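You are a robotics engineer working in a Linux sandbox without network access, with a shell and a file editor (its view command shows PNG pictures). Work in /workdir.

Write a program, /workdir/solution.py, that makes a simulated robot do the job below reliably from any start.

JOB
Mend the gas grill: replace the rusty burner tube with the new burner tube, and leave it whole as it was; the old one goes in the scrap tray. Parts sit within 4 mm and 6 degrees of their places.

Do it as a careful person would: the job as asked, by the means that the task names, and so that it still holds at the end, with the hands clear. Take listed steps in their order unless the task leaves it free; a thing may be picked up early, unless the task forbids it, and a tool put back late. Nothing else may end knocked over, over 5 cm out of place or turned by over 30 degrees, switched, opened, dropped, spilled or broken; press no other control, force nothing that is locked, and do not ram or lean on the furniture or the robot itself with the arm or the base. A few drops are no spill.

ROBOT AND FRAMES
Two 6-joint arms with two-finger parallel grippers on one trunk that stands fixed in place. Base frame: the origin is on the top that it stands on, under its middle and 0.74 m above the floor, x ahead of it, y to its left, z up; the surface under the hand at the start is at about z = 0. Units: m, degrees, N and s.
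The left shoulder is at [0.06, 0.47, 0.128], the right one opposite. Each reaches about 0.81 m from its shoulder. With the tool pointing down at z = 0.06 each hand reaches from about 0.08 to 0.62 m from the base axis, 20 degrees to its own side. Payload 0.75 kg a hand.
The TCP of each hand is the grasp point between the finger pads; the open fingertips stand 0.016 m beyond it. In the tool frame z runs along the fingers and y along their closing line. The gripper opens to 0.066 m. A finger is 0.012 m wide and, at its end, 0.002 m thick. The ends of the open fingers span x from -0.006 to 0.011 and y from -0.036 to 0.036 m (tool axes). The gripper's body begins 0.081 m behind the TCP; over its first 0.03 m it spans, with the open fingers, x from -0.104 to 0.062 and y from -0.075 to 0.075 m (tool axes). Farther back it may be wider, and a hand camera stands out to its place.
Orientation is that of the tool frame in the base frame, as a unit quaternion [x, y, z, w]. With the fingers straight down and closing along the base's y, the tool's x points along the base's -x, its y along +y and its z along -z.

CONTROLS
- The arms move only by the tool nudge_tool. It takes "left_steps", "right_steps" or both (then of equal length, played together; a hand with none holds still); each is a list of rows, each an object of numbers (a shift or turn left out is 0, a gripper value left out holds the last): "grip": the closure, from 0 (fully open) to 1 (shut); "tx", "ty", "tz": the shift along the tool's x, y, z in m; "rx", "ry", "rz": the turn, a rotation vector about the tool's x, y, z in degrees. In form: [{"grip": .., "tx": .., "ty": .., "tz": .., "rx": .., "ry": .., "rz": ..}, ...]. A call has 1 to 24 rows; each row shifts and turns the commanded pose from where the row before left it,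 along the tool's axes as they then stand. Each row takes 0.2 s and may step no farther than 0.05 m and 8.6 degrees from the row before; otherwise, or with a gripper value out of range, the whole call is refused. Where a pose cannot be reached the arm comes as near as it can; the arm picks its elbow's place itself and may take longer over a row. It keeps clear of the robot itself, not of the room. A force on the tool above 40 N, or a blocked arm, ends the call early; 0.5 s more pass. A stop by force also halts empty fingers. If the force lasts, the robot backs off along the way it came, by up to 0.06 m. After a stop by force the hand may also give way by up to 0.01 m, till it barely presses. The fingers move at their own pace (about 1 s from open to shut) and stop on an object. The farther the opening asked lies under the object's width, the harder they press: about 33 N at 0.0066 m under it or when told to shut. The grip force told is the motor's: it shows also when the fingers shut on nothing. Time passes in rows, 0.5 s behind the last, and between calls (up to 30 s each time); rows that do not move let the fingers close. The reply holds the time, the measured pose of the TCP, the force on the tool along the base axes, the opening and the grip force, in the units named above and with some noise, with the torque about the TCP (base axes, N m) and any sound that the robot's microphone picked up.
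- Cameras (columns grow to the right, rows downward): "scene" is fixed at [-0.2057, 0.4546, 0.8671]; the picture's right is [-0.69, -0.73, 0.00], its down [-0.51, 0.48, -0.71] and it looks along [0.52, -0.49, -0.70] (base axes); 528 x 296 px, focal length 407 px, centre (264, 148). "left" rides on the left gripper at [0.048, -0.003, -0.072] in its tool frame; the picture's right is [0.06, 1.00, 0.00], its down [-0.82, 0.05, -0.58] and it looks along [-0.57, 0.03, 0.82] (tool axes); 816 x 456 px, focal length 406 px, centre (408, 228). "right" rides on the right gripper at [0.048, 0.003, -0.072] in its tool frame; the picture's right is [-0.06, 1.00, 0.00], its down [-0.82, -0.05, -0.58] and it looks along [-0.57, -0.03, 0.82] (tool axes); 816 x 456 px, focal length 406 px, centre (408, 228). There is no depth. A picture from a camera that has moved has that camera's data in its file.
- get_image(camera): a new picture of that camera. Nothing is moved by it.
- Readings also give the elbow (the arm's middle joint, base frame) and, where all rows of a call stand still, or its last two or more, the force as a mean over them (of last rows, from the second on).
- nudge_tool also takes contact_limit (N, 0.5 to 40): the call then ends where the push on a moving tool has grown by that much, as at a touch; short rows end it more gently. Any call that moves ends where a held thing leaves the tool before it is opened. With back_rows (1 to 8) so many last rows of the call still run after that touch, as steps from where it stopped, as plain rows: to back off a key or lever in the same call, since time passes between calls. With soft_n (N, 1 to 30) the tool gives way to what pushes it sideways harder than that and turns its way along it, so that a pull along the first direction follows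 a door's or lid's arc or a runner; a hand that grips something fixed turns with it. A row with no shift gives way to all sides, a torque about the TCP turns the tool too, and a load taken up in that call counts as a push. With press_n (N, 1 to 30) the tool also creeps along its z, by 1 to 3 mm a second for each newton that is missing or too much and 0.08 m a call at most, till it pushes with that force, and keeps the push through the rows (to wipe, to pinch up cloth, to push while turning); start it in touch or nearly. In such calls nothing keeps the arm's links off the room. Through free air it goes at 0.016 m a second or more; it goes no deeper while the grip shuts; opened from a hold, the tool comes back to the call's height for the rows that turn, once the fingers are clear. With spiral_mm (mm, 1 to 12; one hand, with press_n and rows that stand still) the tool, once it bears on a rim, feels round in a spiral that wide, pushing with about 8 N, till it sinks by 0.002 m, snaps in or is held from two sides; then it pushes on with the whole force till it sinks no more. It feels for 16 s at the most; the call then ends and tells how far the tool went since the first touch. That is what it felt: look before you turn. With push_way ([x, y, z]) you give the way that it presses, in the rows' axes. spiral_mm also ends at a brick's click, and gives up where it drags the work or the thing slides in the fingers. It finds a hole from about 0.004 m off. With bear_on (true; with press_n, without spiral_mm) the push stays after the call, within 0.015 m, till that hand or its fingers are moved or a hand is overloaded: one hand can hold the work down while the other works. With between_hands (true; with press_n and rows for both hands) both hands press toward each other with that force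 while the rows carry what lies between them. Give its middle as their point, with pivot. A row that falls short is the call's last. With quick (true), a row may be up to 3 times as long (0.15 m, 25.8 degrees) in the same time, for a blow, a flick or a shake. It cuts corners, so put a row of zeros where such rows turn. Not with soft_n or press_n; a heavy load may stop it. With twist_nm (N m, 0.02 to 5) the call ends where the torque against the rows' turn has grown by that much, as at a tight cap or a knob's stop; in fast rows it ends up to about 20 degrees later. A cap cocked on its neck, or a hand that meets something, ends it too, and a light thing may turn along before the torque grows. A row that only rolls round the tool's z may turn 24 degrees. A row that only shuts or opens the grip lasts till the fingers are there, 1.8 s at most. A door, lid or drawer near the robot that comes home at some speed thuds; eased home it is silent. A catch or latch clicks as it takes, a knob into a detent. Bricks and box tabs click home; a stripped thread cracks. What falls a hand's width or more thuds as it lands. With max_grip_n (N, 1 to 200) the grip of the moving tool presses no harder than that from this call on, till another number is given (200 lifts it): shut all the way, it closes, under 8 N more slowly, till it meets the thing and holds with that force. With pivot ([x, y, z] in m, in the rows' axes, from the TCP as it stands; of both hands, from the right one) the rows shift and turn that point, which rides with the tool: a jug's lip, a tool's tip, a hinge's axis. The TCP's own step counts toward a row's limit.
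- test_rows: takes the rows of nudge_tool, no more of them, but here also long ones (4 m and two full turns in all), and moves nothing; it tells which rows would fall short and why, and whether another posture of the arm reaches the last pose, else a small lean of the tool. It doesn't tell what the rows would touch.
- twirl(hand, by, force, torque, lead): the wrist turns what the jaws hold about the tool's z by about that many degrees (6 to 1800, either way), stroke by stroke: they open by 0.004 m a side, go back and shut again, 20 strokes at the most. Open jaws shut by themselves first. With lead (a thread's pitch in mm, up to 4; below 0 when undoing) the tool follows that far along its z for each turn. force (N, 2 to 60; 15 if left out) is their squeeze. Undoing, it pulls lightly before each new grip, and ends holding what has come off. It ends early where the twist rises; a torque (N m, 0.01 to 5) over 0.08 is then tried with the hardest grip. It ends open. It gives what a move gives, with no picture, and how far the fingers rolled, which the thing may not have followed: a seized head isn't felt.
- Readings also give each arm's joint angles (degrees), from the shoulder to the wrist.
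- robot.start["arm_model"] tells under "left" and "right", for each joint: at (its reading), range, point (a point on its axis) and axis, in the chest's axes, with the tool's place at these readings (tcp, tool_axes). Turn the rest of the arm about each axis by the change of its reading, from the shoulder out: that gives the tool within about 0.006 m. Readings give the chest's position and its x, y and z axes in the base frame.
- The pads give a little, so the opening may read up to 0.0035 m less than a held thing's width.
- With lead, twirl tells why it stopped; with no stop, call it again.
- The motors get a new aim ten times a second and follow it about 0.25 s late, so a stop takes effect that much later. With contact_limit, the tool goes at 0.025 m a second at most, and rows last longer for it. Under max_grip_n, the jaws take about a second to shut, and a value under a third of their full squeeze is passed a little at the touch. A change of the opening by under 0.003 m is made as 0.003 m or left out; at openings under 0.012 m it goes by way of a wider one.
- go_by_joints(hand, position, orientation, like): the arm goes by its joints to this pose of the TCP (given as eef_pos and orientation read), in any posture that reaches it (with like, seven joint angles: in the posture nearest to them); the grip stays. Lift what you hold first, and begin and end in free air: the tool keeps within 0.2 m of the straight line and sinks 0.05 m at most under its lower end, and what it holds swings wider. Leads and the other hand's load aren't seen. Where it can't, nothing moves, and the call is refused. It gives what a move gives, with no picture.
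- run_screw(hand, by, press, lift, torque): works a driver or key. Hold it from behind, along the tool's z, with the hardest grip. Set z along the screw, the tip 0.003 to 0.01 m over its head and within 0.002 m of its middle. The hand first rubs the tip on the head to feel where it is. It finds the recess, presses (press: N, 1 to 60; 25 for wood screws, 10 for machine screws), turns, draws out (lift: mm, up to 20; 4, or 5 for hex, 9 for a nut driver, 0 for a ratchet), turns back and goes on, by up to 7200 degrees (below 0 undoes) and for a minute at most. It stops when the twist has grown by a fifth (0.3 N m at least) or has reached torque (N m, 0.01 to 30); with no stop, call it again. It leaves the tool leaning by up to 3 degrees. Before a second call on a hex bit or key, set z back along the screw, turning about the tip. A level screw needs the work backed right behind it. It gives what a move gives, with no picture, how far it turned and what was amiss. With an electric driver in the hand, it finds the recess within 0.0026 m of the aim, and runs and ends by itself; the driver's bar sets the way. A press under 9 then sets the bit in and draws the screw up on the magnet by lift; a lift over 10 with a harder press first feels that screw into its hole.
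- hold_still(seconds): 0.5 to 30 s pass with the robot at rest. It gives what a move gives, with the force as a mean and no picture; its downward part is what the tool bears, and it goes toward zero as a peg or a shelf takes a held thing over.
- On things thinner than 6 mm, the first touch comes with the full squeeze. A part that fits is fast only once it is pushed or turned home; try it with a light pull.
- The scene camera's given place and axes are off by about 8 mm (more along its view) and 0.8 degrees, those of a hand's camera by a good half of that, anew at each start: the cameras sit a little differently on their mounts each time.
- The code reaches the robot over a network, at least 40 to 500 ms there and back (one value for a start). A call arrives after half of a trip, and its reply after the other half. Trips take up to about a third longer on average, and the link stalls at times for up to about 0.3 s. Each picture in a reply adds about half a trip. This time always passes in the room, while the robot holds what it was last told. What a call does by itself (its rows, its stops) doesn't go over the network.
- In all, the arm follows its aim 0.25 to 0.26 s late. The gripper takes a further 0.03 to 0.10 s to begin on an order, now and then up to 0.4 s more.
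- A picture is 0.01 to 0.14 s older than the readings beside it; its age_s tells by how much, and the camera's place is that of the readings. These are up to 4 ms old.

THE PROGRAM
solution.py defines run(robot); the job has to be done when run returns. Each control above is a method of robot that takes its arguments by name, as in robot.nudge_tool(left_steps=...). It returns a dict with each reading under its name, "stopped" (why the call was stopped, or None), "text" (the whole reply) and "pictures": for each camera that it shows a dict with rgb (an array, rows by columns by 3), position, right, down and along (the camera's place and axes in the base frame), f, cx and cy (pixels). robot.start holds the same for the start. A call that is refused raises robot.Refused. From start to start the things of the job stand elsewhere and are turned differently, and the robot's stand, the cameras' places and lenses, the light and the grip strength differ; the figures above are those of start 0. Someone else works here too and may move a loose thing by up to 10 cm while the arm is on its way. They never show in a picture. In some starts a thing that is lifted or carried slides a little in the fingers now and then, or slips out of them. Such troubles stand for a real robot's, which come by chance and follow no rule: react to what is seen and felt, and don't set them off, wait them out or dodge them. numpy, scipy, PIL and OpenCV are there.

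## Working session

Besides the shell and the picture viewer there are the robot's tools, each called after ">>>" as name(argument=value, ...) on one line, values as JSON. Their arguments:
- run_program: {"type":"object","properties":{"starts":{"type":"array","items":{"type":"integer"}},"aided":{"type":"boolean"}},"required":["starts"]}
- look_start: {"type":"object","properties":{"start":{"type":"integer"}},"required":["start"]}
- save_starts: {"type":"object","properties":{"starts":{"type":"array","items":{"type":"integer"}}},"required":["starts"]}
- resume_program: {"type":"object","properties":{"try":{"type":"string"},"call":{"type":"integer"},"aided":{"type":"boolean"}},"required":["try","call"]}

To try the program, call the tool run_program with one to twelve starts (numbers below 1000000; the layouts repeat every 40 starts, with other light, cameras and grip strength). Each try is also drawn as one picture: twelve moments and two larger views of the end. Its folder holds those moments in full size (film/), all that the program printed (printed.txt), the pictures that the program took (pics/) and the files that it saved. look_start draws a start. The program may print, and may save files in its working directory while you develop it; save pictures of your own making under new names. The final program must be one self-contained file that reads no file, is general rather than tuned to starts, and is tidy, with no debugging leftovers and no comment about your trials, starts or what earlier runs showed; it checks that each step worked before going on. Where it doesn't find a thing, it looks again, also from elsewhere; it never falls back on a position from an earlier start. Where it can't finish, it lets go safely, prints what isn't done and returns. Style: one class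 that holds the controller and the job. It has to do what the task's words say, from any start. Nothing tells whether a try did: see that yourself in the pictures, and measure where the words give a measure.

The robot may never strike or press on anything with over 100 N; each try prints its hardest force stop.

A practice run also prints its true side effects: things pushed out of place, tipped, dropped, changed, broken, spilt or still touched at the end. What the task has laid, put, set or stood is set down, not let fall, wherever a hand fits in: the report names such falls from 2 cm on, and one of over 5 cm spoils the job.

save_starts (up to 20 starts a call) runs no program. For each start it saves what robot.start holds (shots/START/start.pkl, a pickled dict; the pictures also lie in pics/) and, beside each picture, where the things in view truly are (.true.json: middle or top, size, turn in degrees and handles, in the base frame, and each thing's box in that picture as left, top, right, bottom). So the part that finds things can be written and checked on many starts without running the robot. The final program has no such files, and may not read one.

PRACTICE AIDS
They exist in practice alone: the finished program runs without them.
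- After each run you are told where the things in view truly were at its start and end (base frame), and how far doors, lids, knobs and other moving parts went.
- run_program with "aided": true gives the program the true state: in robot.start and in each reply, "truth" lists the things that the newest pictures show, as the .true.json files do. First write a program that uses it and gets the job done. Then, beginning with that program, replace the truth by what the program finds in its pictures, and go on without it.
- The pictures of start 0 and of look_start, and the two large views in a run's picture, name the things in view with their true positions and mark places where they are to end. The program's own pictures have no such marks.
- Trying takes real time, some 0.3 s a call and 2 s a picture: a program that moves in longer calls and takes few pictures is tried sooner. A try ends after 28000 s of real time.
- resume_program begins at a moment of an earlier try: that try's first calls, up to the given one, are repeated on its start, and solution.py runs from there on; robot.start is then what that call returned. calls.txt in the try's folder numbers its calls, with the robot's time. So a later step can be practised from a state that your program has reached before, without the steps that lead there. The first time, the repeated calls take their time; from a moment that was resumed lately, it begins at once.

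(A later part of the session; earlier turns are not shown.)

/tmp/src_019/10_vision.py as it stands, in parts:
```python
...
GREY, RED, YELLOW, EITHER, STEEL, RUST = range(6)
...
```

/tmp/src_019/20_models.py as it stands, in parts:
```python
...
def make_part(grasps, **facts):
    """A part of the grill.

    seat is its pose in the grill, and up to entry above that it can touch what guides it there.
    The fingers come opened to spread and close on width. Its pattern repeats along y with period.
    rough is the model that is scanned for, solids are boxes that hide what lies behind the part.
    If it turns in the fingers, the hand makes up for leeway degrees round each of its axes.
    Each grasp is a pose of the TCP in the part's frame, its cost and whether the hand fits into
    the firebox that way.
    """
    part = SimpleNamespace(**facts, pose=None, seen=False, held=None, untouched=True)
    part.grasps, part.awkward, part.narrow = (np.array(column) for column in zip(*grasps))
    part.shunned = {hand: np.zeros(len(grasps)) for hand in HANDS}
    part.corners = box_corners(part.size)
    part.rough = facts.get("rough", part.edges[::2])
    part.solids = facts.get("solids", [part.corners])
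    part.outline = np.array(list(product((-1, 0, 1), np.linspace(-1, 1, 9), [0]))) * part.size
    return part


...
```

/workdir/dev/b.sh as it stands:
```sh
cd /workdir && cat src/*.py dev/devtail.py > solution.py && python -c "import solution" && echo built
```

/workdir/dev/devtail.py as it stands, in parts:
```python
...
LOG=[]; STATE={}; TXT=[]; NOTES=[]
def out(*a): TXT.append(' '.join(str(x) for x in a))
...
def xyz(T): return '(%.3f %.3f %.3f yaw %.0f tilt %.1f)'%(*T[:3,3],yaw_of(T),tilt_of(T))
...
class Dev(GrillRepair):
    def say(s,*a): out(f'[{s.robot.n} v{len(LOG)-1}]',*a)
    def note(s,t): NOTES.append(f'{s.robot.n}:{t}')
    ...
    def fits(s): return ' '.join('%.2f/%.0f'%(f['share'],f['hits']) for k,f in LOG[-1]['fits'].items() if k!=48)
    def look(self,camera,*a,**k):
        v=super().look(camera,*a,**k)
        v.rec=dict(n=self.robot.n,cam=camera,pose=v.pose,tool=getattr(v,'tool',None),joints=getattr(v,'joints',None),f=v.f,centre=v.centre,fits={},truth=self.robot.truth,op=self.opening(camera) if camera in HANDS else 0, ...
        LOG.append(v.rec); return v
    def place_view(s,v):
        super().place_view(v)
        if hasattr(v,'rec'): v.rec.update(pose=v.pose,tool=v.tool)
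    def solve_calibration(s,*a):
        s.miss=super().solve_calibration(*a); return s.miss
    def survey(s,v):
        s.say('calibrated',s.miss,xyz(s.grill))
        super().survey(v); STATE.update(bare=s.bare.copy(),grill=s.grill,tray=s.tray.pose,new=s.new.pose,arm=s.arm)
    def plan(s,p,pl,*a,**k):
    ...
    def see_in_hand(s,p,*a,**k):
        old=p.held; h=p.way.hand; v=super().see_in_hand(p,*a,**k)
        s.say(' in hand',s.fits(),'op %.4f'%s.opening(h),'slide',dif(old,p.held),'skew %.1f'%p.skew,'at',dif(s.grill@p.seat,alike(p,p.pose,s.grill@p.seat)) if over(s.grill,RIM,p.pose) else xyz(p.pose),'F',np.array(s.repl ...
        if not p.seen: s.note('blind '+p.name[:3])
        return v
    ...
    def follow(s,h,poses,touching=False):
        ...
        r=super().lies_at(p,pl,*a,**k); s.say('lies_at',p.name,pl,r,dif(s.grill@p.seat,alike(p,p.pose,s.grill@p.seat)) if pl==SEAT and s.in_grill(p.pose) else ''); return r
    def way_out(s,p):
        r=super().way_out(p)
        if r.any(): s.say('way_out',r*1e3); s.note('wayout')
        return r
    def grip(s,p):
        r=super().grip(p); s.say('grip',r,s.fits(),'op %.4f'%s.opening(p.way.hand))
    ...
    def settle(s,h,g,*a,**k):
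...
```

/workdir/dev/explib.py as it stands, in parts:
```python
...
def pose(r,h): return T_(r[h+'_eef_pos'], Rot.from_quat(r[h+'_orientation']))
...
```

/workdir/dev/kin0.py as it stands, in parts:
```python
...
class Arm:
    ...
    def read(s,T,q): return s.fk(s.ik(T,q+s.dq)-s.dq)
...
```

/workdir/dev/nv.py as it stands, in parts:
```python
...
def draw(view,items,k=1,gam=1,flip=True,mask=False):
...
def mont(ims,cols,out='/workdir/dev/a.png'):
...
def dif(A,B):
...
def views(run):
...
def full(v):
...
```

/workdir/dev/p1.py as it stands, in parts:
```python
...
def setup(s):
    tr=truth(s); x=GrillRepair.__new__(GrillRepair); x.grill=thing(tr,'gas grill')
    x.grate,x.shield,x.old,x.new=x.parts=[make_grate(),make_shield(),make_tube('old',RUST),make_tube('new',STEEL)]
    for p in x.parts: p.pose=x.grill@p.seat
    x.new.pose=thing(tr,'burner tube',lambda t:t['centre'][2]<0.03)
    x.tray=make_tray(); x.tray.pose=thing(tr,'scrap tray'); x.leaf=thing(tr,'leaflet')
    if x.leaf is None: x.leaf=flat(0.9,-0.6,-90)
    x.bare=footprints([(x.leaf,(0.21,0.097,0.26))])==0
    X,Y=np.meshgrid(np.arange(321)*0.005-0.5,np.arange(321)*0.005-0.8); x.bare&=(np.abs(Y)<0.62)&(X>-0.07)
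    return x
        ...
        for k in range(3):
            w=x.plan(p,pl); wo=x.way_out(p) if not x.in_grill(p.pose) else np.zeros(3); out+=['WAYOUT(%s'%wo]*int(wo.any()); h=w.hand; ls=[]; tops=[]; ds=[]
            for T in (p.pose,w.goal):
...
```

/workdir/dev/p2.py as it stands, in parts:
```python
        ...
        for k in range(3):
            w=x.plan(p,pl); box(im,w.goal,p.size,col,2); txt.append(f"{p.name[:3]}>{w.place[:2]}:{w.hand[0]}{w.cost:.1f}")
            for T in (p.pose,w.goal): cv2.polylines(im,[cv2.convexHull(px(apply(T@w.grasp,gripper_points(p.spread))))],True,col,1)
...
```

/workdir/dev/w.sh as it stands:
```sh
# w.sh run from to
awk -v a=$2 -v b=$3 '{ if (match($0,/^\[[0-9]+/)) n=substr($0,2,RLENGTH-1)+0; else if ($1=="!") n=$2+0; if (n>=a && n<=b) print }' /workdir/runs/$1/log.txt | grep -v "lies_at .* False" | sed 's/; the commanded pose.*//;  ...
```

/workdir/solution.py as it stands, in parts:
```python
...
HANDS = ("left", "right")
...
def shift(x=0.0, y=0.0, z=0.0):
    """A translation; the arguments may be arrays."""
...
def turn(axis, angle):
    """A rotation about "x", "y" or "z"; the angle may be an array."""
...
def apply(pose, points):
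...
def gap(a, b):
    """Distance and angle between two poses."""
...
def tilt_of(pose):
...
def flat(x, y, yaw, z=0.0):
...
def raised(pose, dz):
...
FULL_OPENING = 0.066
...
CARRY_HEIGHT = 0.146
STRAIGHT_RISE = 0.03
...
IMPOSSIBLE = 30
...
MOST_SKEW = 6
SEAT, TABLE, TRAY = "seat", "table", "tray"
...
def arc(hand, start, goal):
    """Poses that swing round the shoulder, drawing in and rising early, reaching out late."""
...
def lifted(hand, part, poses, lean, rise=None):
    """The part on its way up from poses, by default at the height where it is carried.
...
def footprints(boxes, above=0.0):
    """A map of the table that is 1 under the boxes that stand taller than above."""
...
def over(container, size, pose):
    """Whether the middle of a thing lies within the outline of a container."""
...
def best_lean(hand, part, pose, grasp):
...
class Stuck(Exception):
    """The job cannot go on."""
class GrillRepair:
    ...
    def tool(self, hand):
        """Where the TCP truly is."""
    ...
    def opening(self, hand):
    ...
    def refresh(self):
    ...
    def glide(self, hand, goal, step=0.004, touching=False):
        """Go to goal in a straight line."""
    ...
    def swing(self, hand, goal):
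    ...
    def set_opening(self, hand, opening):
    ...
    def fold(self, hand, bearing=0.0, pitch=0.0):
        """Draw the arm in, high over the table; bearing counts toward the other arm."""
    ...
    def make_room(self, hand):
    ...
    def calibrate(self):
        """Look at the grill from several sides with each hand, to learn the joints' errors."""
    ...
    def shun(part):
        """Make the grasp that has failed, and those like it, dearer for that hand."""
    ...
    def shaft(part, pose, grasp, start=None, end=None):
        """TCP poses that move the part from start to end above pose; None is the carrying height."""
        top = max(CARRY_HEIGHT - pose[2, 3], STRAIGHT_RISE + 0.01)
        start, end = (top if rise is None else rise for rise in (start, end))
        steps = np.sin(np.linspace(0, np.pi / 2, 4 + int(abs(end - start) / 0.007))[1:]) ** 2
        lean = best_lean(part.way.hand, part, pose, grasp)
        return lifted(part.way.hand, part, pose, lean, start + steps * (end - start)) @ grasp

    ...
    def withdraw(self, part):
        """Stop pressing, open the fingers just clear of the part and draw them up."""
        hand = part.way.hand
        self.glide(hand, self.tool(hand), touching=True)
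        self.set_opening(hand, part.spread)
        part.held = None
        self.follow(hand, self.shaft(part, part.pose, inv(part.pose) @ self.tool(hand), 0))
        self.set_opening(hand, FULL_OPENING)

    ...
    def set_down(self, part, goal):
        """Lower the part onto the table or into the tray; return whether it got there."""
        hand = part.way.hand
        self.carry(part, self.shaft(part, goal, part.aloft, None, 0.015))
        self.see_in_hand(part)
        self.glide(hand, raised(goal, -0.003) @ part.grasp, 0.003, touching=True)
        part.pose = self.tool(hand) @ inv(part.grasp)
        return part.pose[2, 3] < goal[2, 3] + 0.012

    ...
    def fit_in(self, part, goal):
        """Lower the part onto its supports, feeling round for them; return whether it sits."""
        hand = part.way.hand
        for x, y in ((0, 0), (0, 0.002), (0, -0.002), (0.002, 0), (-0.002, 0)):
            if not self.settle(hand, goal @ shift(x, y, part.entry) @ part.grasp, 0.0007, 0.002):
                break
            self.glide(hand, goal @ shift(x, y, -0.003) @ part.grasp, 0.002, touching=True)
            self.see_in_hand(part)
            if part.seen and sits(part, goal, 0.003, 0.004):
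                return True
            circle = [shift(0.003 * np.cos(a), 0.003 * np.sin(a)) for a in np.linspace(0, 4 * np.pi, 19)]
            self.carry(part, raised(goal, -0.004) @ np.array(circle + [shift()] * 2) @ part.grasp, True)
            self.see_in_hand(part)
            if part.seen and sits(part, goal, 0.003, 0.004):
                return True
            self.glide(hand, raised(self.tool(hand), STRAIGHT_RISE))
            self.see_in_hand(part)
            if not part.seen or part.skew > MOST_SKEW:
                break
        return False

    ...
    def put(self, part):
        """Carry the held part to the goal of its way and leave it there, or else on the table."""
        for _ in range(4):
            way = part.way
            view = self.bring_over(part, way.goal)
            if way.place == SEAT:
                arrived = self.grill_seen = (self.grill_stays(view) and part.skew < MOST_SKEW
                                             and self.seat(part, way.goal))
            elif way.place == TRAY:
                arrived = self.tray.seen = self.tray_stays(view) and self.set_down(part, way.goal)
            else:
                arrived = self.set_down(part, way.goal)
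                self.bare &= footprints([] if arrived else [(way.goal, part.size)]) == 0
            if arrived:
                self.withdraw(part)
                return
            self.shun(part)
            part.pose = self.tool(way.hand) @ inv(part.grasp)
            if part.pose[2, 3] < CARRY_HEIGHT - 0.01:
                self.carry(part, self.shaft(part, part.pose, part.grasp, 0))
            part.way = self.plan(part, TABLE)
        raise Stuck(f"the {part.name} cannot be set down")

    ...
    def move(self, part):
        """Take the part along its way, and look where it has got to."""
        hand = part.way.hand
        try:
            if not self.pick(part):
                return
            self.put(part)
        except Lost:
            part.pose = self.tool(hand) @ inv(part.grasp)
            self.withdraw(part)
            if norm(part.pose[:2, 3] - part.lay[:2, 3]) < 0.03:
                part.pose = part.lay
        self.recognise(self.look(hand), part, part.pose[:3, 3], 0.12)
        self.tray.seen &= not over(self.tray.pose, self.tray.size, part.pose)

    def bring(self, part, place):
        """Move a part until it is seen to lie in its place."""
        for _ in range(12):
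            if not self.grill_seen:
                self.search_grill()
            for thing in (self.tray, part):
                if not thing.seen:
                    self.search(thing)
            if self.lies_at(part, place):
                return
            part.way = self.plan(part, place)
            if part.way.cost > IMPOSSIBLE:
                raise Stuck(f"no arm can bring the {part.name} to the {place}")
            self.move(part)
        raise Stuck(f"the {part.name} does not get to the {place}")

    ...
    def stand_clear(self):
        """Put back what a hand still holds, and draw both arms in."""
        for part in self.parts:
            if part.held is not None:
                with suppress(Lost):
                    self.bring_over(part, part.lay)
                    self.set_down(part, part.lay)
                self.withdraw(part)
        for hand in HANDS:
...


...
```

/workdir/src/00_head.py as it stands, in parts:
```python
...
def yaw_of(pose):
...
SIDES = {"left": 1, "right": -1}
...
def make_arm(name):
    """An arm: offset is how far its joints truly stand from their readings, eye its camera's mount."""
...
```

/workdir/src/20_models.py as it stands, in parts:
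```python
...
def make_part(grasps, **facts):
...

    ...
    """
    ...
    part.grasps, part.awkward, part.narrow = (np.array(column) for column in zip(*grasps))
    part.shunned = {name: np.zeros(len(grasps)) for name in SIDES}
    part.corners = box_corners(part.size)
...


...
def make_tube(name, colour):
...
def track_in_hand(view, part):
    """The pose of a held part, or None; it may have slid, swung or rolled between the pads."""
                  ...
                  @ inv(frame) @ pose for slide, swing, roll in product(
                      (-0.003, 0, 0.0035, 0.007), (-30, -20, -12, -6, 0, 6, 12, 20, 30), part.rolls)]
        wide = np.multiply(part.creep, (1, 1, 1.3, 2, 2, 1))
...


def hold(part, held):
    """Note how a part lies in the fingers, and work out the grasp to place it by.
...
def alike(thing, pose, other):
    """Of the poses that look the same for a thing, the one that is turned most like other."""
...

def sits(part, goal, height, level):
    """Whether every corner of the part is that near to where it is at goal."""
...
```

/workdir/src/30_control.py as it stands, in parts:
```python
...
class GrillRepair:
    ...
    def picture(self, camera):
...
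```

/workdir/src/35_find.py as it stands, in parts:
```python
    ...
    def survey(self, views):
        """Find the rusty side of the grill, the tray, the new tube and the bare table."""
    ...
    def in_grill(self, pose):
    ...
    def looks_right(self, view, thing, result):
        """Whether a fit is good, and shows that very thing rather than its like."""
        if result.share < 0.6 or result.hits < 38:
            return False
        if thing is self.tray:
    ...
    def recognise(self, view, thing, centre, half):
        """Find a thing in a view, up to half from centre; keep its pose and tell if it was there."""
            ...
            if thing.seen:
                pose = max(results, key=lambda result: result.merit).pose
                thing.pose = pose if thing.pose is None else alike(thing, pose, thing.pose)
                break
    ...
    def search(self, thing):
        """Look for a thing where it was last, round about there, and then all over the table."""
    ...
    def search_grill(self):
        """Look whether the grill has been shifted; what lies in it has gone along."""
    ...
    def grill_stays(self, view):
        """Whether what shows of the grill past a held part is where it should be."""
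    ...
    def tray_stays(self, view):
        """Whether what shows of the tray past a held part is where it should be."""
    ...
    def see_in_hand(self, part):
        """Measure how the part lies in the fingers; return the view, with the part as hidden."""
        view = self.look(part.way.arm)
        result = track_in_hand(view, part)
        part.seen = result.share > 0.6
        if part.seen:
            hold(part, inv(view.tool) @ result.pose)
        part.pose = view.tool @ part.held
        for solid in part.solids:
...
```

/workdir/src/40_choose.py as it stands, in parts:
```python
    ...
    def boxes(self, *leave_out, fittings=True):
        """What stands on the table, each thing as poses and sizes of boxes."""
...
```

```bash
cd /workdir; cat > src/45_job.py <<'EOF'

    # ------------------------------------------------------------ taking a part

    @staticmethod
    def shaft(part, pose, grasp, start=None, end=None):
        """TCP poses that move the part from start to end above pose; None is the carrying height."""
        top = max(CARRY_HEIGHT - pose[2, 3], STRAIGHT_RISE + 0.01)
        start, end = (top if rise is None else rise for rise in (start, end))
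        steps = np.sin(np.linspace(0, np.pi / 2, 4 + int(abs(end - start) / 0.007))[1:]) ** 2
        lean = best_lean(part.way.arm, part, pose, grasp)
        return lifted(part.way.arm, part, pose, lean, start + steps * (end - start)) @ grasp

    def above(self, part, pose, grasp):
        return self.shaft(part, pose, grasp)[-1]

    def withdraw(self, part):
        """Stop pressing, open the fingers just clear of the part and draw them up."""
        arm = part.way.arm
        self.refresh()
        self.glide(arm, self.tool(arm), touching=True)
        self.set_opening(arm, part.spread)
        part.held = None
        self.follow(arm, self.shaft(part, part.pose, inv(part.pose) @ self.tool(arm), 0))
        self.set_opening(arm, FULL_OPENING)

    def still_there(self, part):
        """Look whether the part lies about where the hand expects it."""
        before = part.pose
        if (self.recognise(self.look(part.way.arm), part, before[:3, 3], 0.12)
                and np.less(gap(before, part.pose), (0.013, 8)).all()):
            return True
        self.grill_seen &= not self.in_grill(before)
        return False

    def grip(self, part):
        """From just over the part, bring the fingers round it and shut them; tell if they hold it."""
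        arm, grasp = part.way.arm, part.way.grasp
        if not (self.settle(arm, raised(part.pose, STRAIGHT_RISE - 0.005) @ grasp, 0.0015, 0.004)
                and self.settle(arm, part.pose @ grasp, 0.001, 0.0012)
                and gap(self.tool(arm), part.pose @ grasp)[0] < 0.004):
            return False
        hold(part, inv(self.tool(arm)) @ part.pose)
        self.set_opening(arm, 0)
        return abs(self.opening(arm) - part.width) < 0.004

    def take(self, part):
        """Go to the part, looking at it from high and from low, and grip it; tell if that worked."""
        arm, grasp = part.way.arm, part.way.grasp
        self.make_room(arm)
        if not self.swing(arm, self.above(part, part.pose, grasp)):
            self.shun(part)
            return False
        if not self.still_there(part):
            return False
        self.set_opening(arm, part.spread)
        way_up = self.shaft(part, part.pose, grasp, STRAIGHT_RISE)
        if not self.follow(arm, self.shaft(part, part.pose, grasp, None, STRAIGHT_RISE)):
            self.shun(part)
        elif not self.still_there(part):
            self.follow(arm, way_up)
            self.set_opening(arm, FULL_OPENING)
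            return False
        elif self.grip(part):
            part.lay = part.pose
            return True
        else:
            self.shun(part)
        self.withdraw(part)
        return False

    def lift(self, part):
        """Raise the gripped part to the carrying height. Where it first sat is its seat."""
        self.see_in_hand(part)
        part.lay = part.pose
        if part.untouched and sits(part, self.grill @ part.seat, 0.004, 0.0055):
            for user in (self.old, self.new) if part is self.old else (part,):
                user.seat = inv(self.grill) @ part.lay
        part.untouched = False
        self.carry(part, self.shaft(part, part.lay, inv(part.held), 0))
        self.see_in_hand(part)
        self.settle(part.way.arm, self.above(part, part.lay, part.aloft), 0.003, 0.003)
        self.check_hold(part)

    def check_hold(self, part):
        if self.opening(part.way.arm) < 0.7 * part.width or "left the tool" in str(self.reply["stopped"]):
            raise Lost

    def carry(self, part, poses, touching=False):
        arrived = self.follow(part.way.arm, poses, touching)
        self.check_hold(part)
        return arrived

    # ------------------------------------------------------------ putting a part down

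    def drag(self, part):
        arm = part.way.arm
        self.glide(arm, raised(part.way.goal, 0.001) @ part.grasp, touching=True)
        part.pose = self.tool(arm) @ part.held

    def bring_over(self, part, goal):
        """Swing the held part over goal; return whether it got there."""
        arm = part.way.arm
        self.refresh()
        return any(self.carry(part, arc(arm, self.tool(arm), self.above(part, goal, part.aloft)))
                   for _ in range(2))

    def set_down(self, part, goal):
        """Lower the part onto the table or into the tray; return whether it got there."""
        arm = part.way.arm
        if not self.carry(part, self.shaft(part, goal, part.aloft, None, 0.015)):
            return False
        self.see_in_hand(part)
        self.glide(arm, raised(goal, -0.001) @ part.grasp, 0.003, touching=True)
        part.pose = self.tool(arm) @ inv(part.grasp)
        return part.pose[2, 3] < goal[2, 3] + 0.012

    def tip_in(self, part, goal):
        """Dip one side of the grate into its pocket, feel for the wall there and lay it flat.

        If it has lain on a wall before, it is aimed a little farther downhill.
        """
        arm = part.way.arm
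        if self.in_grill(part.lay) and tilt_of(part.lay) > 1.3:
            goal = shift(*0.002 * part.lay[:2, 2] / norm(part.lay[:2, 2])) @ goal
        side = np.sign((inv(goal) @ shift(*arm.shoulder))[0, 3])
        low_edge = shift(x=side * part.size[0])

        def tipped(push, tip, rise):
            return (goal @ shift(side * push, 0, rise) @ low_edge @ turn("y", 6 * tip * side)
                    @ inv(low_edge) @ part.grasp)

        if not (self.settle(arm, tipped(-0.004, 1, part.entry), 0.001, 0.002)
                and self.settle(arm, tipped(-0.004, 1, 0.003), 0.001, 0.0012)):
            return False
        for push in np.arange(0, 0.009, 0.002):
            self.carry(part, [tipped(push, 1, 0.003)], True)
            lag = side * goal[:3, 0] @ (tipped(push, 1, 0.003) - self.tool(arm))[:3, 3]
            if lag > 0.002:
                break
        self.carry(part, [tipped(push - lag, tip, 0.004 * tip - 0.001) for tip in np.linspace(1, 0, 7)], True)
        part.pose = self.tool(arm) @ part.held
        return part.pose[2, 3] < goal[2, 3] + 0.015

    def fit_in(self, part, goal):
        """Lower the part onto its supports, feeling round for them; return whether it sits."""
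        arm = part.way.arm
        circle = [shift(0.003 * np.cos(a), 0.003 * np.sin(a)) for a in np.linspace(0, 4 * np.pi, 19)]
        for x, y in ((0, 0), (0, 0.002), (0, -0.002), (0.002, 0), (-0.002, 0)):
            if not self.settle(arm, goal @ shift(x, y, part.entry) @ part.grasp, 0.0007, 0.002):
                break
            self.glide(arm, goal @ shift(x, y, -0.003) @ part.grasp, 0.002, touching=True)
            if self.feels_seated(part, goal):
                return True
            self.carry(part, raised(goal, -0.004) @ np.array(circle + [shift()] * 2) @ part.grasp, True)
            if self.feels_seated(part, goal):
                return True
            self.glide(arm, raised(self.tool(arm), STRAIGHT_RISE))
            if not self.well_held(part):
                break
        self.check_hold(part)
        return False

    def feels_seated(self, part, goal):
        self.check_hold(part)
        self.see_in_hand(part)
        return part.seen and sits(part, goal, 0.0055, 0.004)

    def well_held(self, part):
        self.check_hold(part)
        self.see_in_hand(part)
        return part.seen and part.skew < MOST_SKEW

    def seat(self, part, goal):
        """From above its seat, lower the part into it; return whether it may be let go."""
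        self.settle(part.way.arm, self.above(part, goal, part.aloft), 0.001, 0.003)
        return (self.carry(part, self.shaft(part, goal, part.aloft, None, STRAIGHT_RISE))
                and self.well_held(part)
                and (self.tip_in if part is self.grate else self.fit_in)(part, goal))

    def lay_down(self, part):
        """From above the goal of its way, lower the part to it; return whether it rests there."""
        view, goal = self.see_in_hand(part), part.way.goal
        if part.way.place == SEAT:
            self.grill_seen = self.grill_stays(view) and part.skew < MOST_SKEW and self.seat(part, goal)
            return self.grill_seen
        if part.way.place == TRAY:
            self.tray.seen = self.tray_stays(view) and self.set_down(part, goal)
            return self.tray.seen
        return self.set_down(part, goal)

    def put(self, part):
        """Carry the held part to the goal of its way and set it there, or else on the table."""
        for _ in range(4):
            if self.bring_over(part, part.way.goal) and self.lay_down(part):
                return
            if part.way.place == TABLE:
                self.bare &= footprints([(part.way.goal, part.size)]) == 0
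            self.shun(part)
            part.pose = self.tool(part.way.arm) @ inv(part.grasp)
            if part.pose[2, 3] < CARRY_HEIGHT - 0.01:
                self.carry(part, self.shaft(part, part.pose, part.grasp, 0))
            part.way = self.plan_retreat(part)
        raise Stuck(f"the {part.name} cannot be set down")

    # ------------------------------------------------------------ the job

    def lies_at(self, part, place):
        if place == SEAT:
            return sits(part, self.grill @ part.seat, 0.0035, 0.0055)
        if place == TRAY:
            return all(over(self.tray.pose, self.tray.size, shift(*corner))
                       for corner in apply(part.pose, part.corners)) and part.pose[2, 3] < 0.012
        return part.pose[2, 3] < 0.02 and not self.in_grill(part.pose)

    def move(self, part):
        """Take the part along its way, and look where it has got to."""
        arm = part.way.arm
        if not self.take(part):
            return
        try:
            if part.way.place == ASIDE:
                self.drag(part)
            else:
                self.lift(part)
                self.put(part)
            self.withdraw(part)
        except Lost:
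            part.pose = self.tool(arm) @ inv(part.grasp)
            self.withdraw(part)
            if norm(part.pose[:2, 3] - part.lay[:2, 3]) < 0.03:
                part.pose = part.lay
        self.recognise(self.look(arm), part, part.pose[:3, 3], 0.12)
        self.tray.seen &= not over(self.tray.pose, self.tray.size, part.pose)

    def bring(self, part, place):
        """Move a part until it is seen to lie in its place."""
        for _ in range(14):
            if not self.grill_seen:
                self.search_grill()
            for thing in (self.tray, part):
                if not thing.seen:
                    self.search(thing)
            if self.lies_at(part, place):
                return
            part.way = self.plan(part, place)
            if part.way.cost > IMPOSSIBLE:
                raise Stuck(f"no arm can bring the {part.name} to the {place}")
            self.move(part)
        raise Stuck(f"the {part.name} does not get to the {place}")

    def mend(self):
        for arm in self.arms:
            self.fold(arm)
        self.survey(self.calibrate())
        while self.todo:
            part, place = self.todo[0]
            if place == TRAY and self.in_grill(part.pose) and self.plan(part, TRAY).cost > 7:
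                # The way to the tray is cramped; there is more room once the new tube is in.
                self.todo[:2] = (part, TABLE), self.todo[1], (part, TRAY)
            else:
                self.bring(part, place)
                self.todo.pop(0)

    def stand_clear(self):
        """Put back what a hand still holds, and draw both arms in."""
        for part in self.parts:
            if part.held is not None:
                with suppress(Lost):
                    self.bring_over(part, part.lay)
                    self.set_down(part, part.lay)
                self.withdraw(part)
        for arm in self.arms:
            self.fold(arm)
EOF
python - <<'EOF'
p='/workdir/src/35_find.py'; s=open(p).read()
def rep(a,b,cnt=1):
    global s
    assert s.count(a)>=1,(a)
    if cnt==1: assert s.count(a)==1,(a,s.count(a))
    s=s.replace(a,b)
rep('''        if result.share < 0.6 or result.hits < 38:
''','''        if result.share < (0.42 if expected(thing, result.pose) else 0.6) or result.hits < 38:
''')
rep('''                pose = max(results, key=lambda result: result.merit).pose
''','''                pose = max(results, key=lambda r: r.merit + 8 * expected(thing, r.pose)).pose
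''')
rep('''        result = track_in_hand(view, part)
        part.seen = result.share > 0.6
        if part.seen:
            hold(part, inv(view.tool) @ result.pose)
''','''        pose = track_in_hand(view, part)
        part.seen = pose is not None
        if part.seen:
            hold(part, inv(view.tool) @ pose)
''')
open(p,'w').write(s)
p='/workdir/src/20_models.py'; s=open(p).read()
rep('''def sits(part''','''def expected(thing, pose):
    """Whether pose is about where the thing was last known to be."""
    return thing.pose is not None and np.less(gap(alike(thing, pose, thing.pose), thing.pose), (0.006, 4)).all()


def sits(part''')
open(p,'w').write(s)

p='/workdir/dev/devtail.py'; s=open(p).read()
rep('''    def look(self,camera,*a,**k):
        v=super().look(camera,*a,**k)
        v.rec=dict(n=self.robot.n,cam=camera,pose=v.pose,tool=getattr(v,'tool',None),joints=getattr(v,'joints',None),f=v.f,centre=v.centre,fits={},truth=self.robot.truth,op=self.opening(camera) if camera in HANDS else 0,t=self.robot.t)
        LOG.append(v.rec); return v
    def place_view(s,v):
        super().place_view(v)
        if hasattr(v,'rec'): v.rec.update(pose=v.pose,tool=v.tool)
    def solve_calibration(s,*a):
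        s.miss=super().solve_calibration(*a); return s.miss
''','''    def picture(self,camera):
        v=super().picture(camera)
        v.rec=dict(n=self.robot.n,cam=camera,pose=v.pose,tool=None,joints=None,f=v.f,centre=v.centre,fits={},truth=self.robot.truth,op=self.reply.get(camera+'_opening',0),t=self.robot.t)
        LOG.append(v.rec); return v
    def place_view(s,v):
        super().place_view(v)
        v.rec.update(pose=v.pose,tool=v.tool,joints=v.joints)
''')
rep("s.say('calibrated',s.miss,xyz(s.grill))","s.say('calibrated',xyz(s.grill),s.left.offset,s.right.offset)")
rep("arm=s.arm)","arms=s.arms)")
rep("w.hand,","w.arm.name,")
rep("h=p.way.hand; v","h=p.way.arm; v")
rep("s.reply[h+'_ft_force']","s.reply[h.name+'_ft_force']",2)
rep('''    def way_out(s,p):
        r=super().way_out(p)
        if r.any(): s.say('way_out',r*1e3); s.note('wayout')
        return r
''','''    def drag(s,p):
        s.note('drag '+p.name[:3]); super().drag(p); s.say('drag',xyz(p.pose))
    def plan_retreat(s,p):
        w=super().plan_retreat(p); s.note('retreat '+p.name[:3]); s.say('RETREAT',p.name,'%.1f'%w.cost,xyz(w.goal)); return w
    def still_there(s,p):
        r=super().still_there(p)
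        if not r and p.seen: s.note('moved '+p.name[:3])
        return r
''')
rep("p.way.hand","p.way.arm")
open(p,'w').write(s)
p='/workdir/dev/nv.py'; s=open(p).read()
rep("in HANDS","in SIDES")
open(p,'w').write(s)
EOF
bash dev/b.sh; python -m pyflakes solution.py 2>/dev/null | head; grep -n "hand\b" src/*.py | grep -v '"""' | head -20
```

```text
built
src/20_models.py:107:    Between two looks it may move in the fingers by about creep; the hand makes up for a turn of
src/20_models.py:109:    cost and whether the hand fits into the firebox that way. To drag it, a grasp may be shifted
src/20_models.py:217:def track_in_hand(view, part):
src/35_find.py:101:    def see_in_hand(self, part):
src/35_find.py:104:        pose = track_in_hand(view, part)
src/45_job.py:73:        self.see_in_hand(part)
src/45_job.py:80:        self.see_in_hand(part)
src/45_job.py:112:        self.see_in_hand(part)
src/45_job.py:165:        self.see_in_hand(part)
src/45_job.py:170:        self.see_in_hand(part)
src/45_job.py:182:        view, goal = self.see_in_hand(part), part.way.goal
```

```bash
cd /workdir/dev; bash w.sh 019_start62 130 175 220; python - <<'EOF'
p='p1.py'; s=open(p).read()
s=s.replace("x.grill=thing(tr,'gas grill')","x.grill=thing(tr,'gas grill'); x.arms=x.left,x.right=make_arm('left'),make_arm('right')")
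s=s.replace("wo=x.way_out(p) if not x.in_grill(p.pose) else np.zeros(3); out+=['WAYOUT(%s'%wo]*int(wo.any()); h=w.hand;","h=w.arm;")
s=s.replace("{h[0]}","{h.name[0]}")
s=s.replace("(np.abs(Y)<0.62)&(X>-0.07)","(np.abs(Y)<0.63)&(X>-0.05)")
open(p,'w').write(s)
p='p2.py'; s=open(p).read()
s=s.replace("w.hand[0]","w.arm.name[0]")
open(p,'w').write(s)
EOF
(python p1.py $(seq 0 19) > o0.txt 2>&1 &  python p1.py $(seq 20 39) > o1.txt 2>&1; wait); grep -v "^   " o0.txt o1.txt | cut -d: -f2-
```

```text
[131 v32] settle 2 [ 0.4 -0.1 1.3] 0.14
[137 v32] settle 6 [ 0.5 -1.4 -0.8] 0.29
[138 v32] grip True 0.88/163 op 0.0208
[139 v33] in hand 0.78/146 op 0.0208 slide [ 1.1 0.4 -0.7 0.3 0.2 -0.1] skew 0.0 at [ 1.3 -0.8 0.1 -0.1 0.7 -0.4] F [ 0.2 -0.5 -0.1] TRUE err [-7.3 -1.5 1.1] yaw 0 tilt 0
[142 v34] in hand 0.69/37 0.51/16 op 0.0208 slide [ -9.8 -4.9 6.3 -28.4 48. -10. ] skew 51.8 at [-13. -10.1 102.2 -28.9 47.9 -10.1] F [ 1.1 0.5 -1.9] TRUE err [-6.9 -0.9 12.6] yaw -28 tilt 8
[144 v34] settle 2 [ 1.4 -1.4 -0.4] 0.16
[147 v35] in hand 0.60/33 op 0.0208 slide [-0.2 -0.5 0.2 0.1 0.2 0. ] skew 52.0 at (0.329 -0.424 0.194 yaw -102 tilt 52.1) F [ 0.8 0.3 -1.5] TRUE err [-9.7 -1.8 12.4] yaw -19 tilt 3
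[147 v35] tray_stays False 0.60/33 0.00/0 0.00
[147 v35] PLAN rusty tube table -> table right 5.0 (+90 p18 r0 y0) (0.450 -0.280 0.000 yaw 60 tilt 0.0)
[151 v36] in hand 0.63/33 op 0.0208 slide [-0.2 -0.3 0.1 0.1 0.4 0. ] skew 52.2 at (0.455 -0.291 0.187 yaw 48 tilt 53.0) F [-3. -0.5 -1.9] TRUE err [-4.9 -2. 12.9] yaw -19 tilt 3
[154 v37] in hand 0.62/32 op 0.0205 slide [-0.1 -0.1 0.1 0.1 0.3 0. ] skew 52.5 at (0.451 -0.290 0.063 yaw 47 tilt 52.6) F [ 0.5 0.1 -0.2] TRUE err [-5.1 -1.2 13.2] yaw -20 tilt 3
[156 v37] touch miss [ 0.8 0.9 14.7] F [-4.4 -4. 23.6]
[157 v37] touch miss [ 0.1 -0.1 0.4] F [ 0.1 -1.1 2.2]
[161 v38] recognise rusty tube True 0.85/87 (0.448 -0.276 0.002 yaw 66 tilt 1.6) [ 0.4 4.1 -9.3 -0.4 2.5 6.1] TRUE err [-8.4 -0.9 2.4] yaw -1 tilt 0
[165 v39] recognise scrap tray True 0.96/65 (0.338 -0.435 0.004 yaw 90 tilt 0.3) [ 0. 2.5 1.1 -0.1 -1.3 -0. ] TRUE err [-11.8 0.3 3.6] yaw -0 tilt 0
[165 v39] PLAN rusty tube tray -> tray right 2.0 (-90 p0 r0 y0) (0.338 -0.435 0.008 yaw 90 tilt 0.3)
[169 v40] recognise rusty tube True 0.94/162 (0.448 -0.275 0.002 yaw 67 tilt 0.9) [ 0.9 0.2 -0.7 1.2 -1.8 0.5] TRUE err [-8.1 -0.6 1.7] yaw -0 tilt 0
[174 v41] settle 2 [ 0.3 -0.2 -1.2] 0.32
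[175 v41] settle 1 [0.1 0.1 0.9] 0.25
0 1s gra>ta:l0.4 hea>ta:l0.7 old>tr:r2.3 new>se:r4.4 hea>se:l0.2 gra>se:l0.4
1 4s gra>ta:l0.3 hea>ta:l1.8 old>tr:r5.3 new>se:l5.4 hea>se:l0.7 gra>se:l0.0
2 5s gra>ta:l0.5 hea>ta:l1.4 old>ta:l5.8 old>tr:r0.9 new>ta:r5.9 new>se:l2.1 hea>se:l0.6 gra>se:l0.4
3 1s gra>ta:l0.4 hea>ta:r0.3 old>tr:r0.3 new>se:r2.5 hea>se:r0.3 gra>se:l0.4
4 1s gra>ta:l2.2 hea>ta:r2.2 old>tr:r1.5 new>se:r3.8 hea>se:r1.3 gra>se:l2.1
5 4s gra>ta:l0.5 hea>ta:l1.9 old>ta:l4.5 old>tr:r0.3 new>ta:r4.6 new>se:l1.8 hea>se:l1.2 gra>se:l0.5
6 1s gra>ta:l1.6 hea>ta:r0.3 old>tr:r0.1 new>se:r3.1 hea>se:r0.2 gra>se:l1.6
7 7s gra>ta:l1.2 hea>ta:l1.9 old>ta:l7.3 old>tr:r0.6 new>ta:r5.3 new>se:l2.3 hea>se:l0.4 gra>se:l0.4
8 1s gra>ta:r1.9 hea>ta:l0.6 old>tr:r3.2 new>se:r3.8 hea>se:l0.6 gra>se:r1.6
9 4s gra>ta:l0.5 hea>ta:r0.5 old>tr:r0.5 new>ta:r13.0 new>se:r1.0 hea>se:r0.5 gra>se:l0.5
10 6s gra>ta:l0.6 hea>ta:l1.6 old>ta:l6.9 old>tr:r2.2 new>ta:r4.3 new>se:l1.1 hea>se:l0.8 gra>se:l0.4
11 1s gra>ta:l0.3 hea>ta:l1.0 old>tr:r1.6 new>se:r2.1 hea>se:l0.4 gra>se:l0.2
12 1s gra>ta:l0.3 hea>ta:l1.1 old>tr:r3.4 new>se:r3.8 hea>se:l0.5 gra>se:l0.3
13 4s gra>ta:l1.8 hea>ta:l1.3 old>ta:l4.0 old>tr:r0.2 new>ta:r4.2 new>se:l0.8 hea>se:l0.5 gra>se:l1.8
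14 3s gra>ta:l1.4 hea>ta:l1.5 old>ta:l4.7 old>tr:r0.7 new>se:l2.4 hea>se:l1.1 gra>se:l0.6
15 5s gra>ta:l1.3 hea>ta:l1.7 old>ta:l3.1 old>tr:r0.1 new>ta:r3.7 new>se:l0.6 hea>se:l1.3 gra>se:l0.5
16 1s gra>ta:l0.5 hea>ta:l0.7 old>tr:r1.3 new>se:r4.0 hea>se:l0.3 gra>se:l0.5
17 3s gra>ta:l0.6 hea>ta:l2.2 old>ta:l5.3 old>tr:r0.7 new>ta:r5.0 new>se:l1.9 hea>se:l1.3 gra>se:l0.6
18 5s gra>ta:l0.3 hea>ta:l1.3 old>ta:l7.9 old>tr:r0.3 new>ta:r6.5 new>se:l3.5 hea>se:l0.4 gra>se:l0.2
19 1s gra>ta:l1.0 hea>ta:r2.5 old>tr:r2.6 new>se:r3.9 hea>se:r2.3 gra>se:l0.9
20 1s gra>ta:l1.3 hea>ta:r1.1 old>tr:r0.1 new>se:r1.0 hea>se:r0.4 gra>se:l1.3
21 5s gra>ta:l0.5 hea>ta:l1.7 old>ta:l7.3 old>tr:r1.1 new>ta:r5.9 new>se:l2.7 hea>se:l1.2 gra>se:l0.4
22 1s gra>ta:l2.9 hea>ta:r1.7 old>tr:r0.8 new>se:r1.3 hea>se:r0.7 gra>se:l2.9
23 1s gra>ta:l2.0 hea>ta:r0.3 old>tr:r0.1 new>se:r3.8 hea>se:r0.2 gra>se:l2.0
24 5s gra>ta:l1.4 hea>ta:l1.8 old>ta:l3.4 old>tr:r0.1 new>ta:r3.4 new>se:l0.8 hea>se:l1.4 gra>se:l0.7
25 4s gra>ta:l0.9 hea>ta:l1.4 old>ta:l6.5 old>tr:r0.2 new>ta:r8.5 new>se:l3.3 hea>se:l0.9 gra>se:l0.8
26 5s gra>ta:l1.4 hea>ta:l2.9 old>ta:l3.9 old>tr:r0.1 new>ta:r4.5 new>se:l1.0 hea>se:l1.8 gra>se:l0.6
27 4s gra>ta:l0.3 hea>ta:l1.2 old>ta:l4.9 old>tr:r0.1 new>ta:r6.4 new>se:l2.1 hea>se:l0.5 gra>se:l0.3
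28 1s gra>ta:l0.4 hea>ta:l1.2 old>tr:r2.0 new>se:r2.9 hea>se:l0.6 gra>se:l0.3
29 1s gra>ta:r3.2 hea>ta:r3.7 old>tr:r0.1 new>se:r0.5 hea>se:r2.2 gra>se:r2.1
30 1s gra>ta:l0.8 hea>ta:l1.0 old>tr:r3.4 new>se:r3.7 hea>se:l0.4 gra>se:l0.7
31 5s gra>ta:l0.8 hea>ta:l1.2 old>ta:l5.7 old>tr:r1.7 new>ta:r4.6 new>se:l1.1 hea>se:l0.5 gra>se:l0.5
32 7s gra>ta:l1.5 hea>ta:l1.8 old>ta:l5.2 old>tr:r1.5 new>ta:r4.3 new>se:l0.5 hea>se:l0.9 gra>se:l0.7
33 1s gra>ta:l0.6 hea>ta:r0.7 old>tr:r0.5 new>se:r1.3 hea>se:r0.7 gra>se:l0.6
34 2s gra>ta:l1.3 hea>ta:l2.6 old>ta:l8.8 old>tr:r2.7 new>se:l2.1 hea>se:l1.7 gra>se:l0.5
35 1s gra>ta:l0.4 hea>ta:l0.7 old>tr:r0.8 new>se:r1.1 hea>se:l0.2 gra>se:l0.4
36 1s gra>ta:r1.4 hea>ta:l0.9 old>tr:r0.1 new>se:r3.2 hea>se:l0.9 gra>se:r0.6
37 1s gra>ta:r0.6 hea>ta:l0.5 old>tr:r0.5 new>se:r3.6 hea>se:l0.5 gra>se:r0.5
38 1s gra>ta:l1.1 hea>ta:r2.8 old>tr:r2.2 new>se:r2.2 hea>se:r1.9 gra>se:l1.0
39 1s gra>ta:l0.8 hea>ta:r1.4 old>tr:r0.7 new>se:r0.9 hea>se:r0.7 gra>se:l0.7
```

```bash
cd /workdir/dev; cat > t12.py <<'EOF'
from nv import *
V=views('019_start62'); a,b=full(V[33]),full(V[34])
p=make_tube('old',RUST); p.held=inv(a.tool)@a.fits[284]['pose']
t=time.time(); r=track_in_hand(b,p); print(time.time()-t, None if r is None else dif(p.held,inv(b.tool)@r))
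mont([draw(a,[(p.edges,a.fits[284]['pose'],(0,255,0))],1,0.85),draw(b,[] if r is None else [(p.edges,r,(0,255,0))],1,0.85)],2)
EOF
python t12.py
cat > p4.py <<'EOF'
from p1 import *
rng=np.random.default_rng(int(sys.argv[1]))
def free(x,p,T):
    c=footprints(x.boxes(p,fittings=False)); m=footprints([(T,p.size)])
    return not (c&m).any() and abs(T[1,3])<0.6 and T[0,3]>0
for s in map(int,sys.argv[2:]):
    x=setup(s); out=[]
    for p,pl in ((x.grate,TABLE),(x.shield,TABLE),(x.old,TRAY),(x.new,SEAT),(x.shield,SEAT),(x.grate,SEAT)):
        if pl==SEAT:
            home=p.pose; res=[]
            for k in range(4):
                for _ in range(50):
                    a=rng.uniform(0,2*np.pi); d=rng.uniform(0.05,0.1); T=shift(d*np.cos(a),d*np.sin(a))@home
                    if free(x,p,T): break
                else: continue
                p.pose=T; seq=[]
                for k in range(4):
                    w=x.plan(p,pl); seq.append(f"{w.place[:2]}:{w.arm.name[0]}{w.cost:.0f}"); p.pose=w.goal
                    if w.place==pl or w.cost>IMPOSSIBLE: break
                bad=w.cost>IMPOSSIBLE or w.place!=pl
                if bad or 'as' in ' '.join(seq): res.append(('BAD' if bad else '')+'(%.2f %.2f %.0f)'%(*T[:2,3],yaw_of(T))+'>'.join(seq))
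            p.pose=home; out.append(p.name[:3]+' '+' '.join(res) if res else '')
        for k in range(3):
            w=x.plan(p,pl); p.pose=w.goal
            if w.place==pl: break
    print(s,' | '.join(o for o in out if o)); sys.stdout.flush()
EOF
(python p4.py 0 $(seq 0 19) > o0.txt 2>&1 &  python p4.py 1 $(seq 20 39) > o1.txt 2>&1; wait); cat o0.txt o1.txt
```

```text
1.7118713855743408 [  0.12  -1.6  -10.73  -7.2   -0.5    0.42]
0 new (0.38 -0.27 87)as:r3>se:r2 | gra (0.28 0.42 0)as:l1>se:l1
1 new (0.25 -0.05 -96)as:r4>se:r6
2 new (0.31 -0.06 -76)as:r3>ta:r6>se:l2 | gra (0.43 0.47 -90)as:l1>se:l0
3 new (0.47 -0.15 39)as:r2>se:r1
4 new (0.39 -0.17 80)as:r4>se:r2 | hea (0.09 -0.23 -30)as:r10>ta:r5>se:r1
5 
6 new (0.46 -0.30 88)as:r3>se:r0
7 hea (0.24 0.14 -135)as:l21>se:l1 (0.28 0.09 -135)as:l20>se:l0
8 
9 new (0.25 -0.13 -94)as:r25>ta:r7>se:r1 | gra (0.34 0.37 0)as:l1>se:l0
10 hea (0.53 0.47 -15)as:l3>se:l1
11 hea (0.51 0.37 -15)as:l1>se:l1 | gra (0.36 0.45 0)as:l1>se:l0
12 new (0.21 -0.06 -89)as:r3>se:r4 | hea (0.51 0.42 0)as:l3>se:l1 (0.51 0.39 0)as:l3>se:l1
13 hea (0.11 0.18 180)as:l1>se:l0 (0.22 0.18 180)as:l2>se:l0 | gra (0.38 0.39 -60)as:l1>se:l2
14 hea (0.30 0.46 -75)as:l20>se:l1
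15 hea (0.36 0.48 -75)as:l19>se:l2 | gra (0.54 0.46 30)as:l2>se:l1
16 new (0.31 -0.16 72)as:r3>se:r2
17 hea (0.54 0.36 -45)as:l2>se:l2 (0.54 0.36 -45)as:l2>se:l1
18 new (0.18 -0.11 171)as:r1>ta:r7>se:l3
19 hea (0.36 -0.48 -90)as:r17>se:r2
20 new (0.37 -0.22 65)as:r2>se:r0 | hea (0.20 -0.35 -105)as:r2>se:r1 | gra (0.39 0.35 15)as:l1>se:l1
21 gra (0.39 0.45 0)as:l1>se:l0
22 hea BAD(0.15 -0.09 -15)as:l36 BAD(0.10 -0.13 -15)as:l136 (0.11 -0.24 -15)as:r29>se:r5
23 new (0.33 -0.24 93)as:r5>ta:r7>se:r2 (0.28 -0.22 93)as:r8>ta:r7>se:r2
24 hea (0.36 0.46 -90)as:l8>se:l1 (0.34 0.45 -90)as:l7>se:l1 | gra (0.54 0.43 30)as:l2>se:l1
25 new (0.48 -0.10 75)as:r6>ta:r8>se:l3
26 hea BAD(0.05 0.17 165)as:l57 (0.14 0.21 165)as:l22>se:l2 (0.11 0.15 165)as:l20>se:l2 | gra (0.56 0.45 75)as:l3>se:l1
27 hea (0.51 0.43 0)as:l5>se:l0
28 hea (0.49 0.39 -15)as:l2>se:l1
29 new (0.36 -0.28 -101)as:r6>se:r1 (0.35 -0.27 -101)as:r20>se:r0 (0.41 -0.29 -101)as:r4>se:r2 | hea (0.55 -0.23 -75)as:r6>se:r3 (0.61 -0.14 -75)as:r21>se:r2 (0.57 -0.24 -75)as:r5>se:r3 | gra (0.02 -0.20 0)as:r4>se:r3 (0.01 -0.22 0)as:r5>se:r3 (0.02 -0.17 0)as:r4>se:r2 (0.02 -0.17 0)as:r4>se:r2
30 hea (0.51 0.39 -165)as:l2>se:l0
31 gra (0.39 0.49 -90)as:l2>se:l0
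32 gra (0.49 0.50 45)as:l3>se:l1
33 new (0.36 -0.14 -88)as:r4>se:r1 | gra (0.34 0.37 0)as:l1>se:l1 (0.35 0.38 0)as:l1>se:l1 (0.38 0.38 0)as:l1>se:l1
34 hea (0.30 0.46 -45)as:l7>se:l2 (0.25 0.46 -45)as:l6>se:l2 (0.30 0.44 -45)as:l20>se:l2 (0.29 0.47 -45)as:l5>se:l3
35 
36 
37 new (0.28 -0.19 -88)as:r4>se:r3
38 hea (0.08 -0.18 -30)as:r17>se:r4
39 
```

View /workdir/dev/a.png

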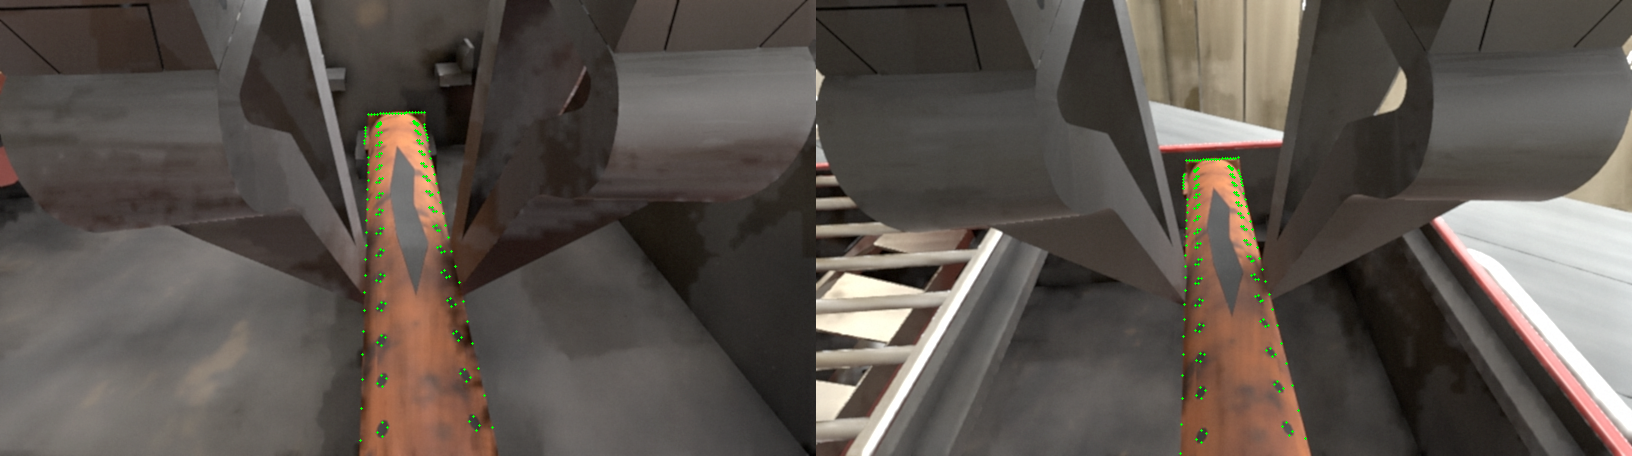

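```bash
cd /workdir; sed -i 's/(-0.003, 0, 0.0035, 0.007), (-30/(-0.003, 0, 0.004, 0.009), (-30/' src/20_models.py; bash dev/b.sh
```

```text
built
```

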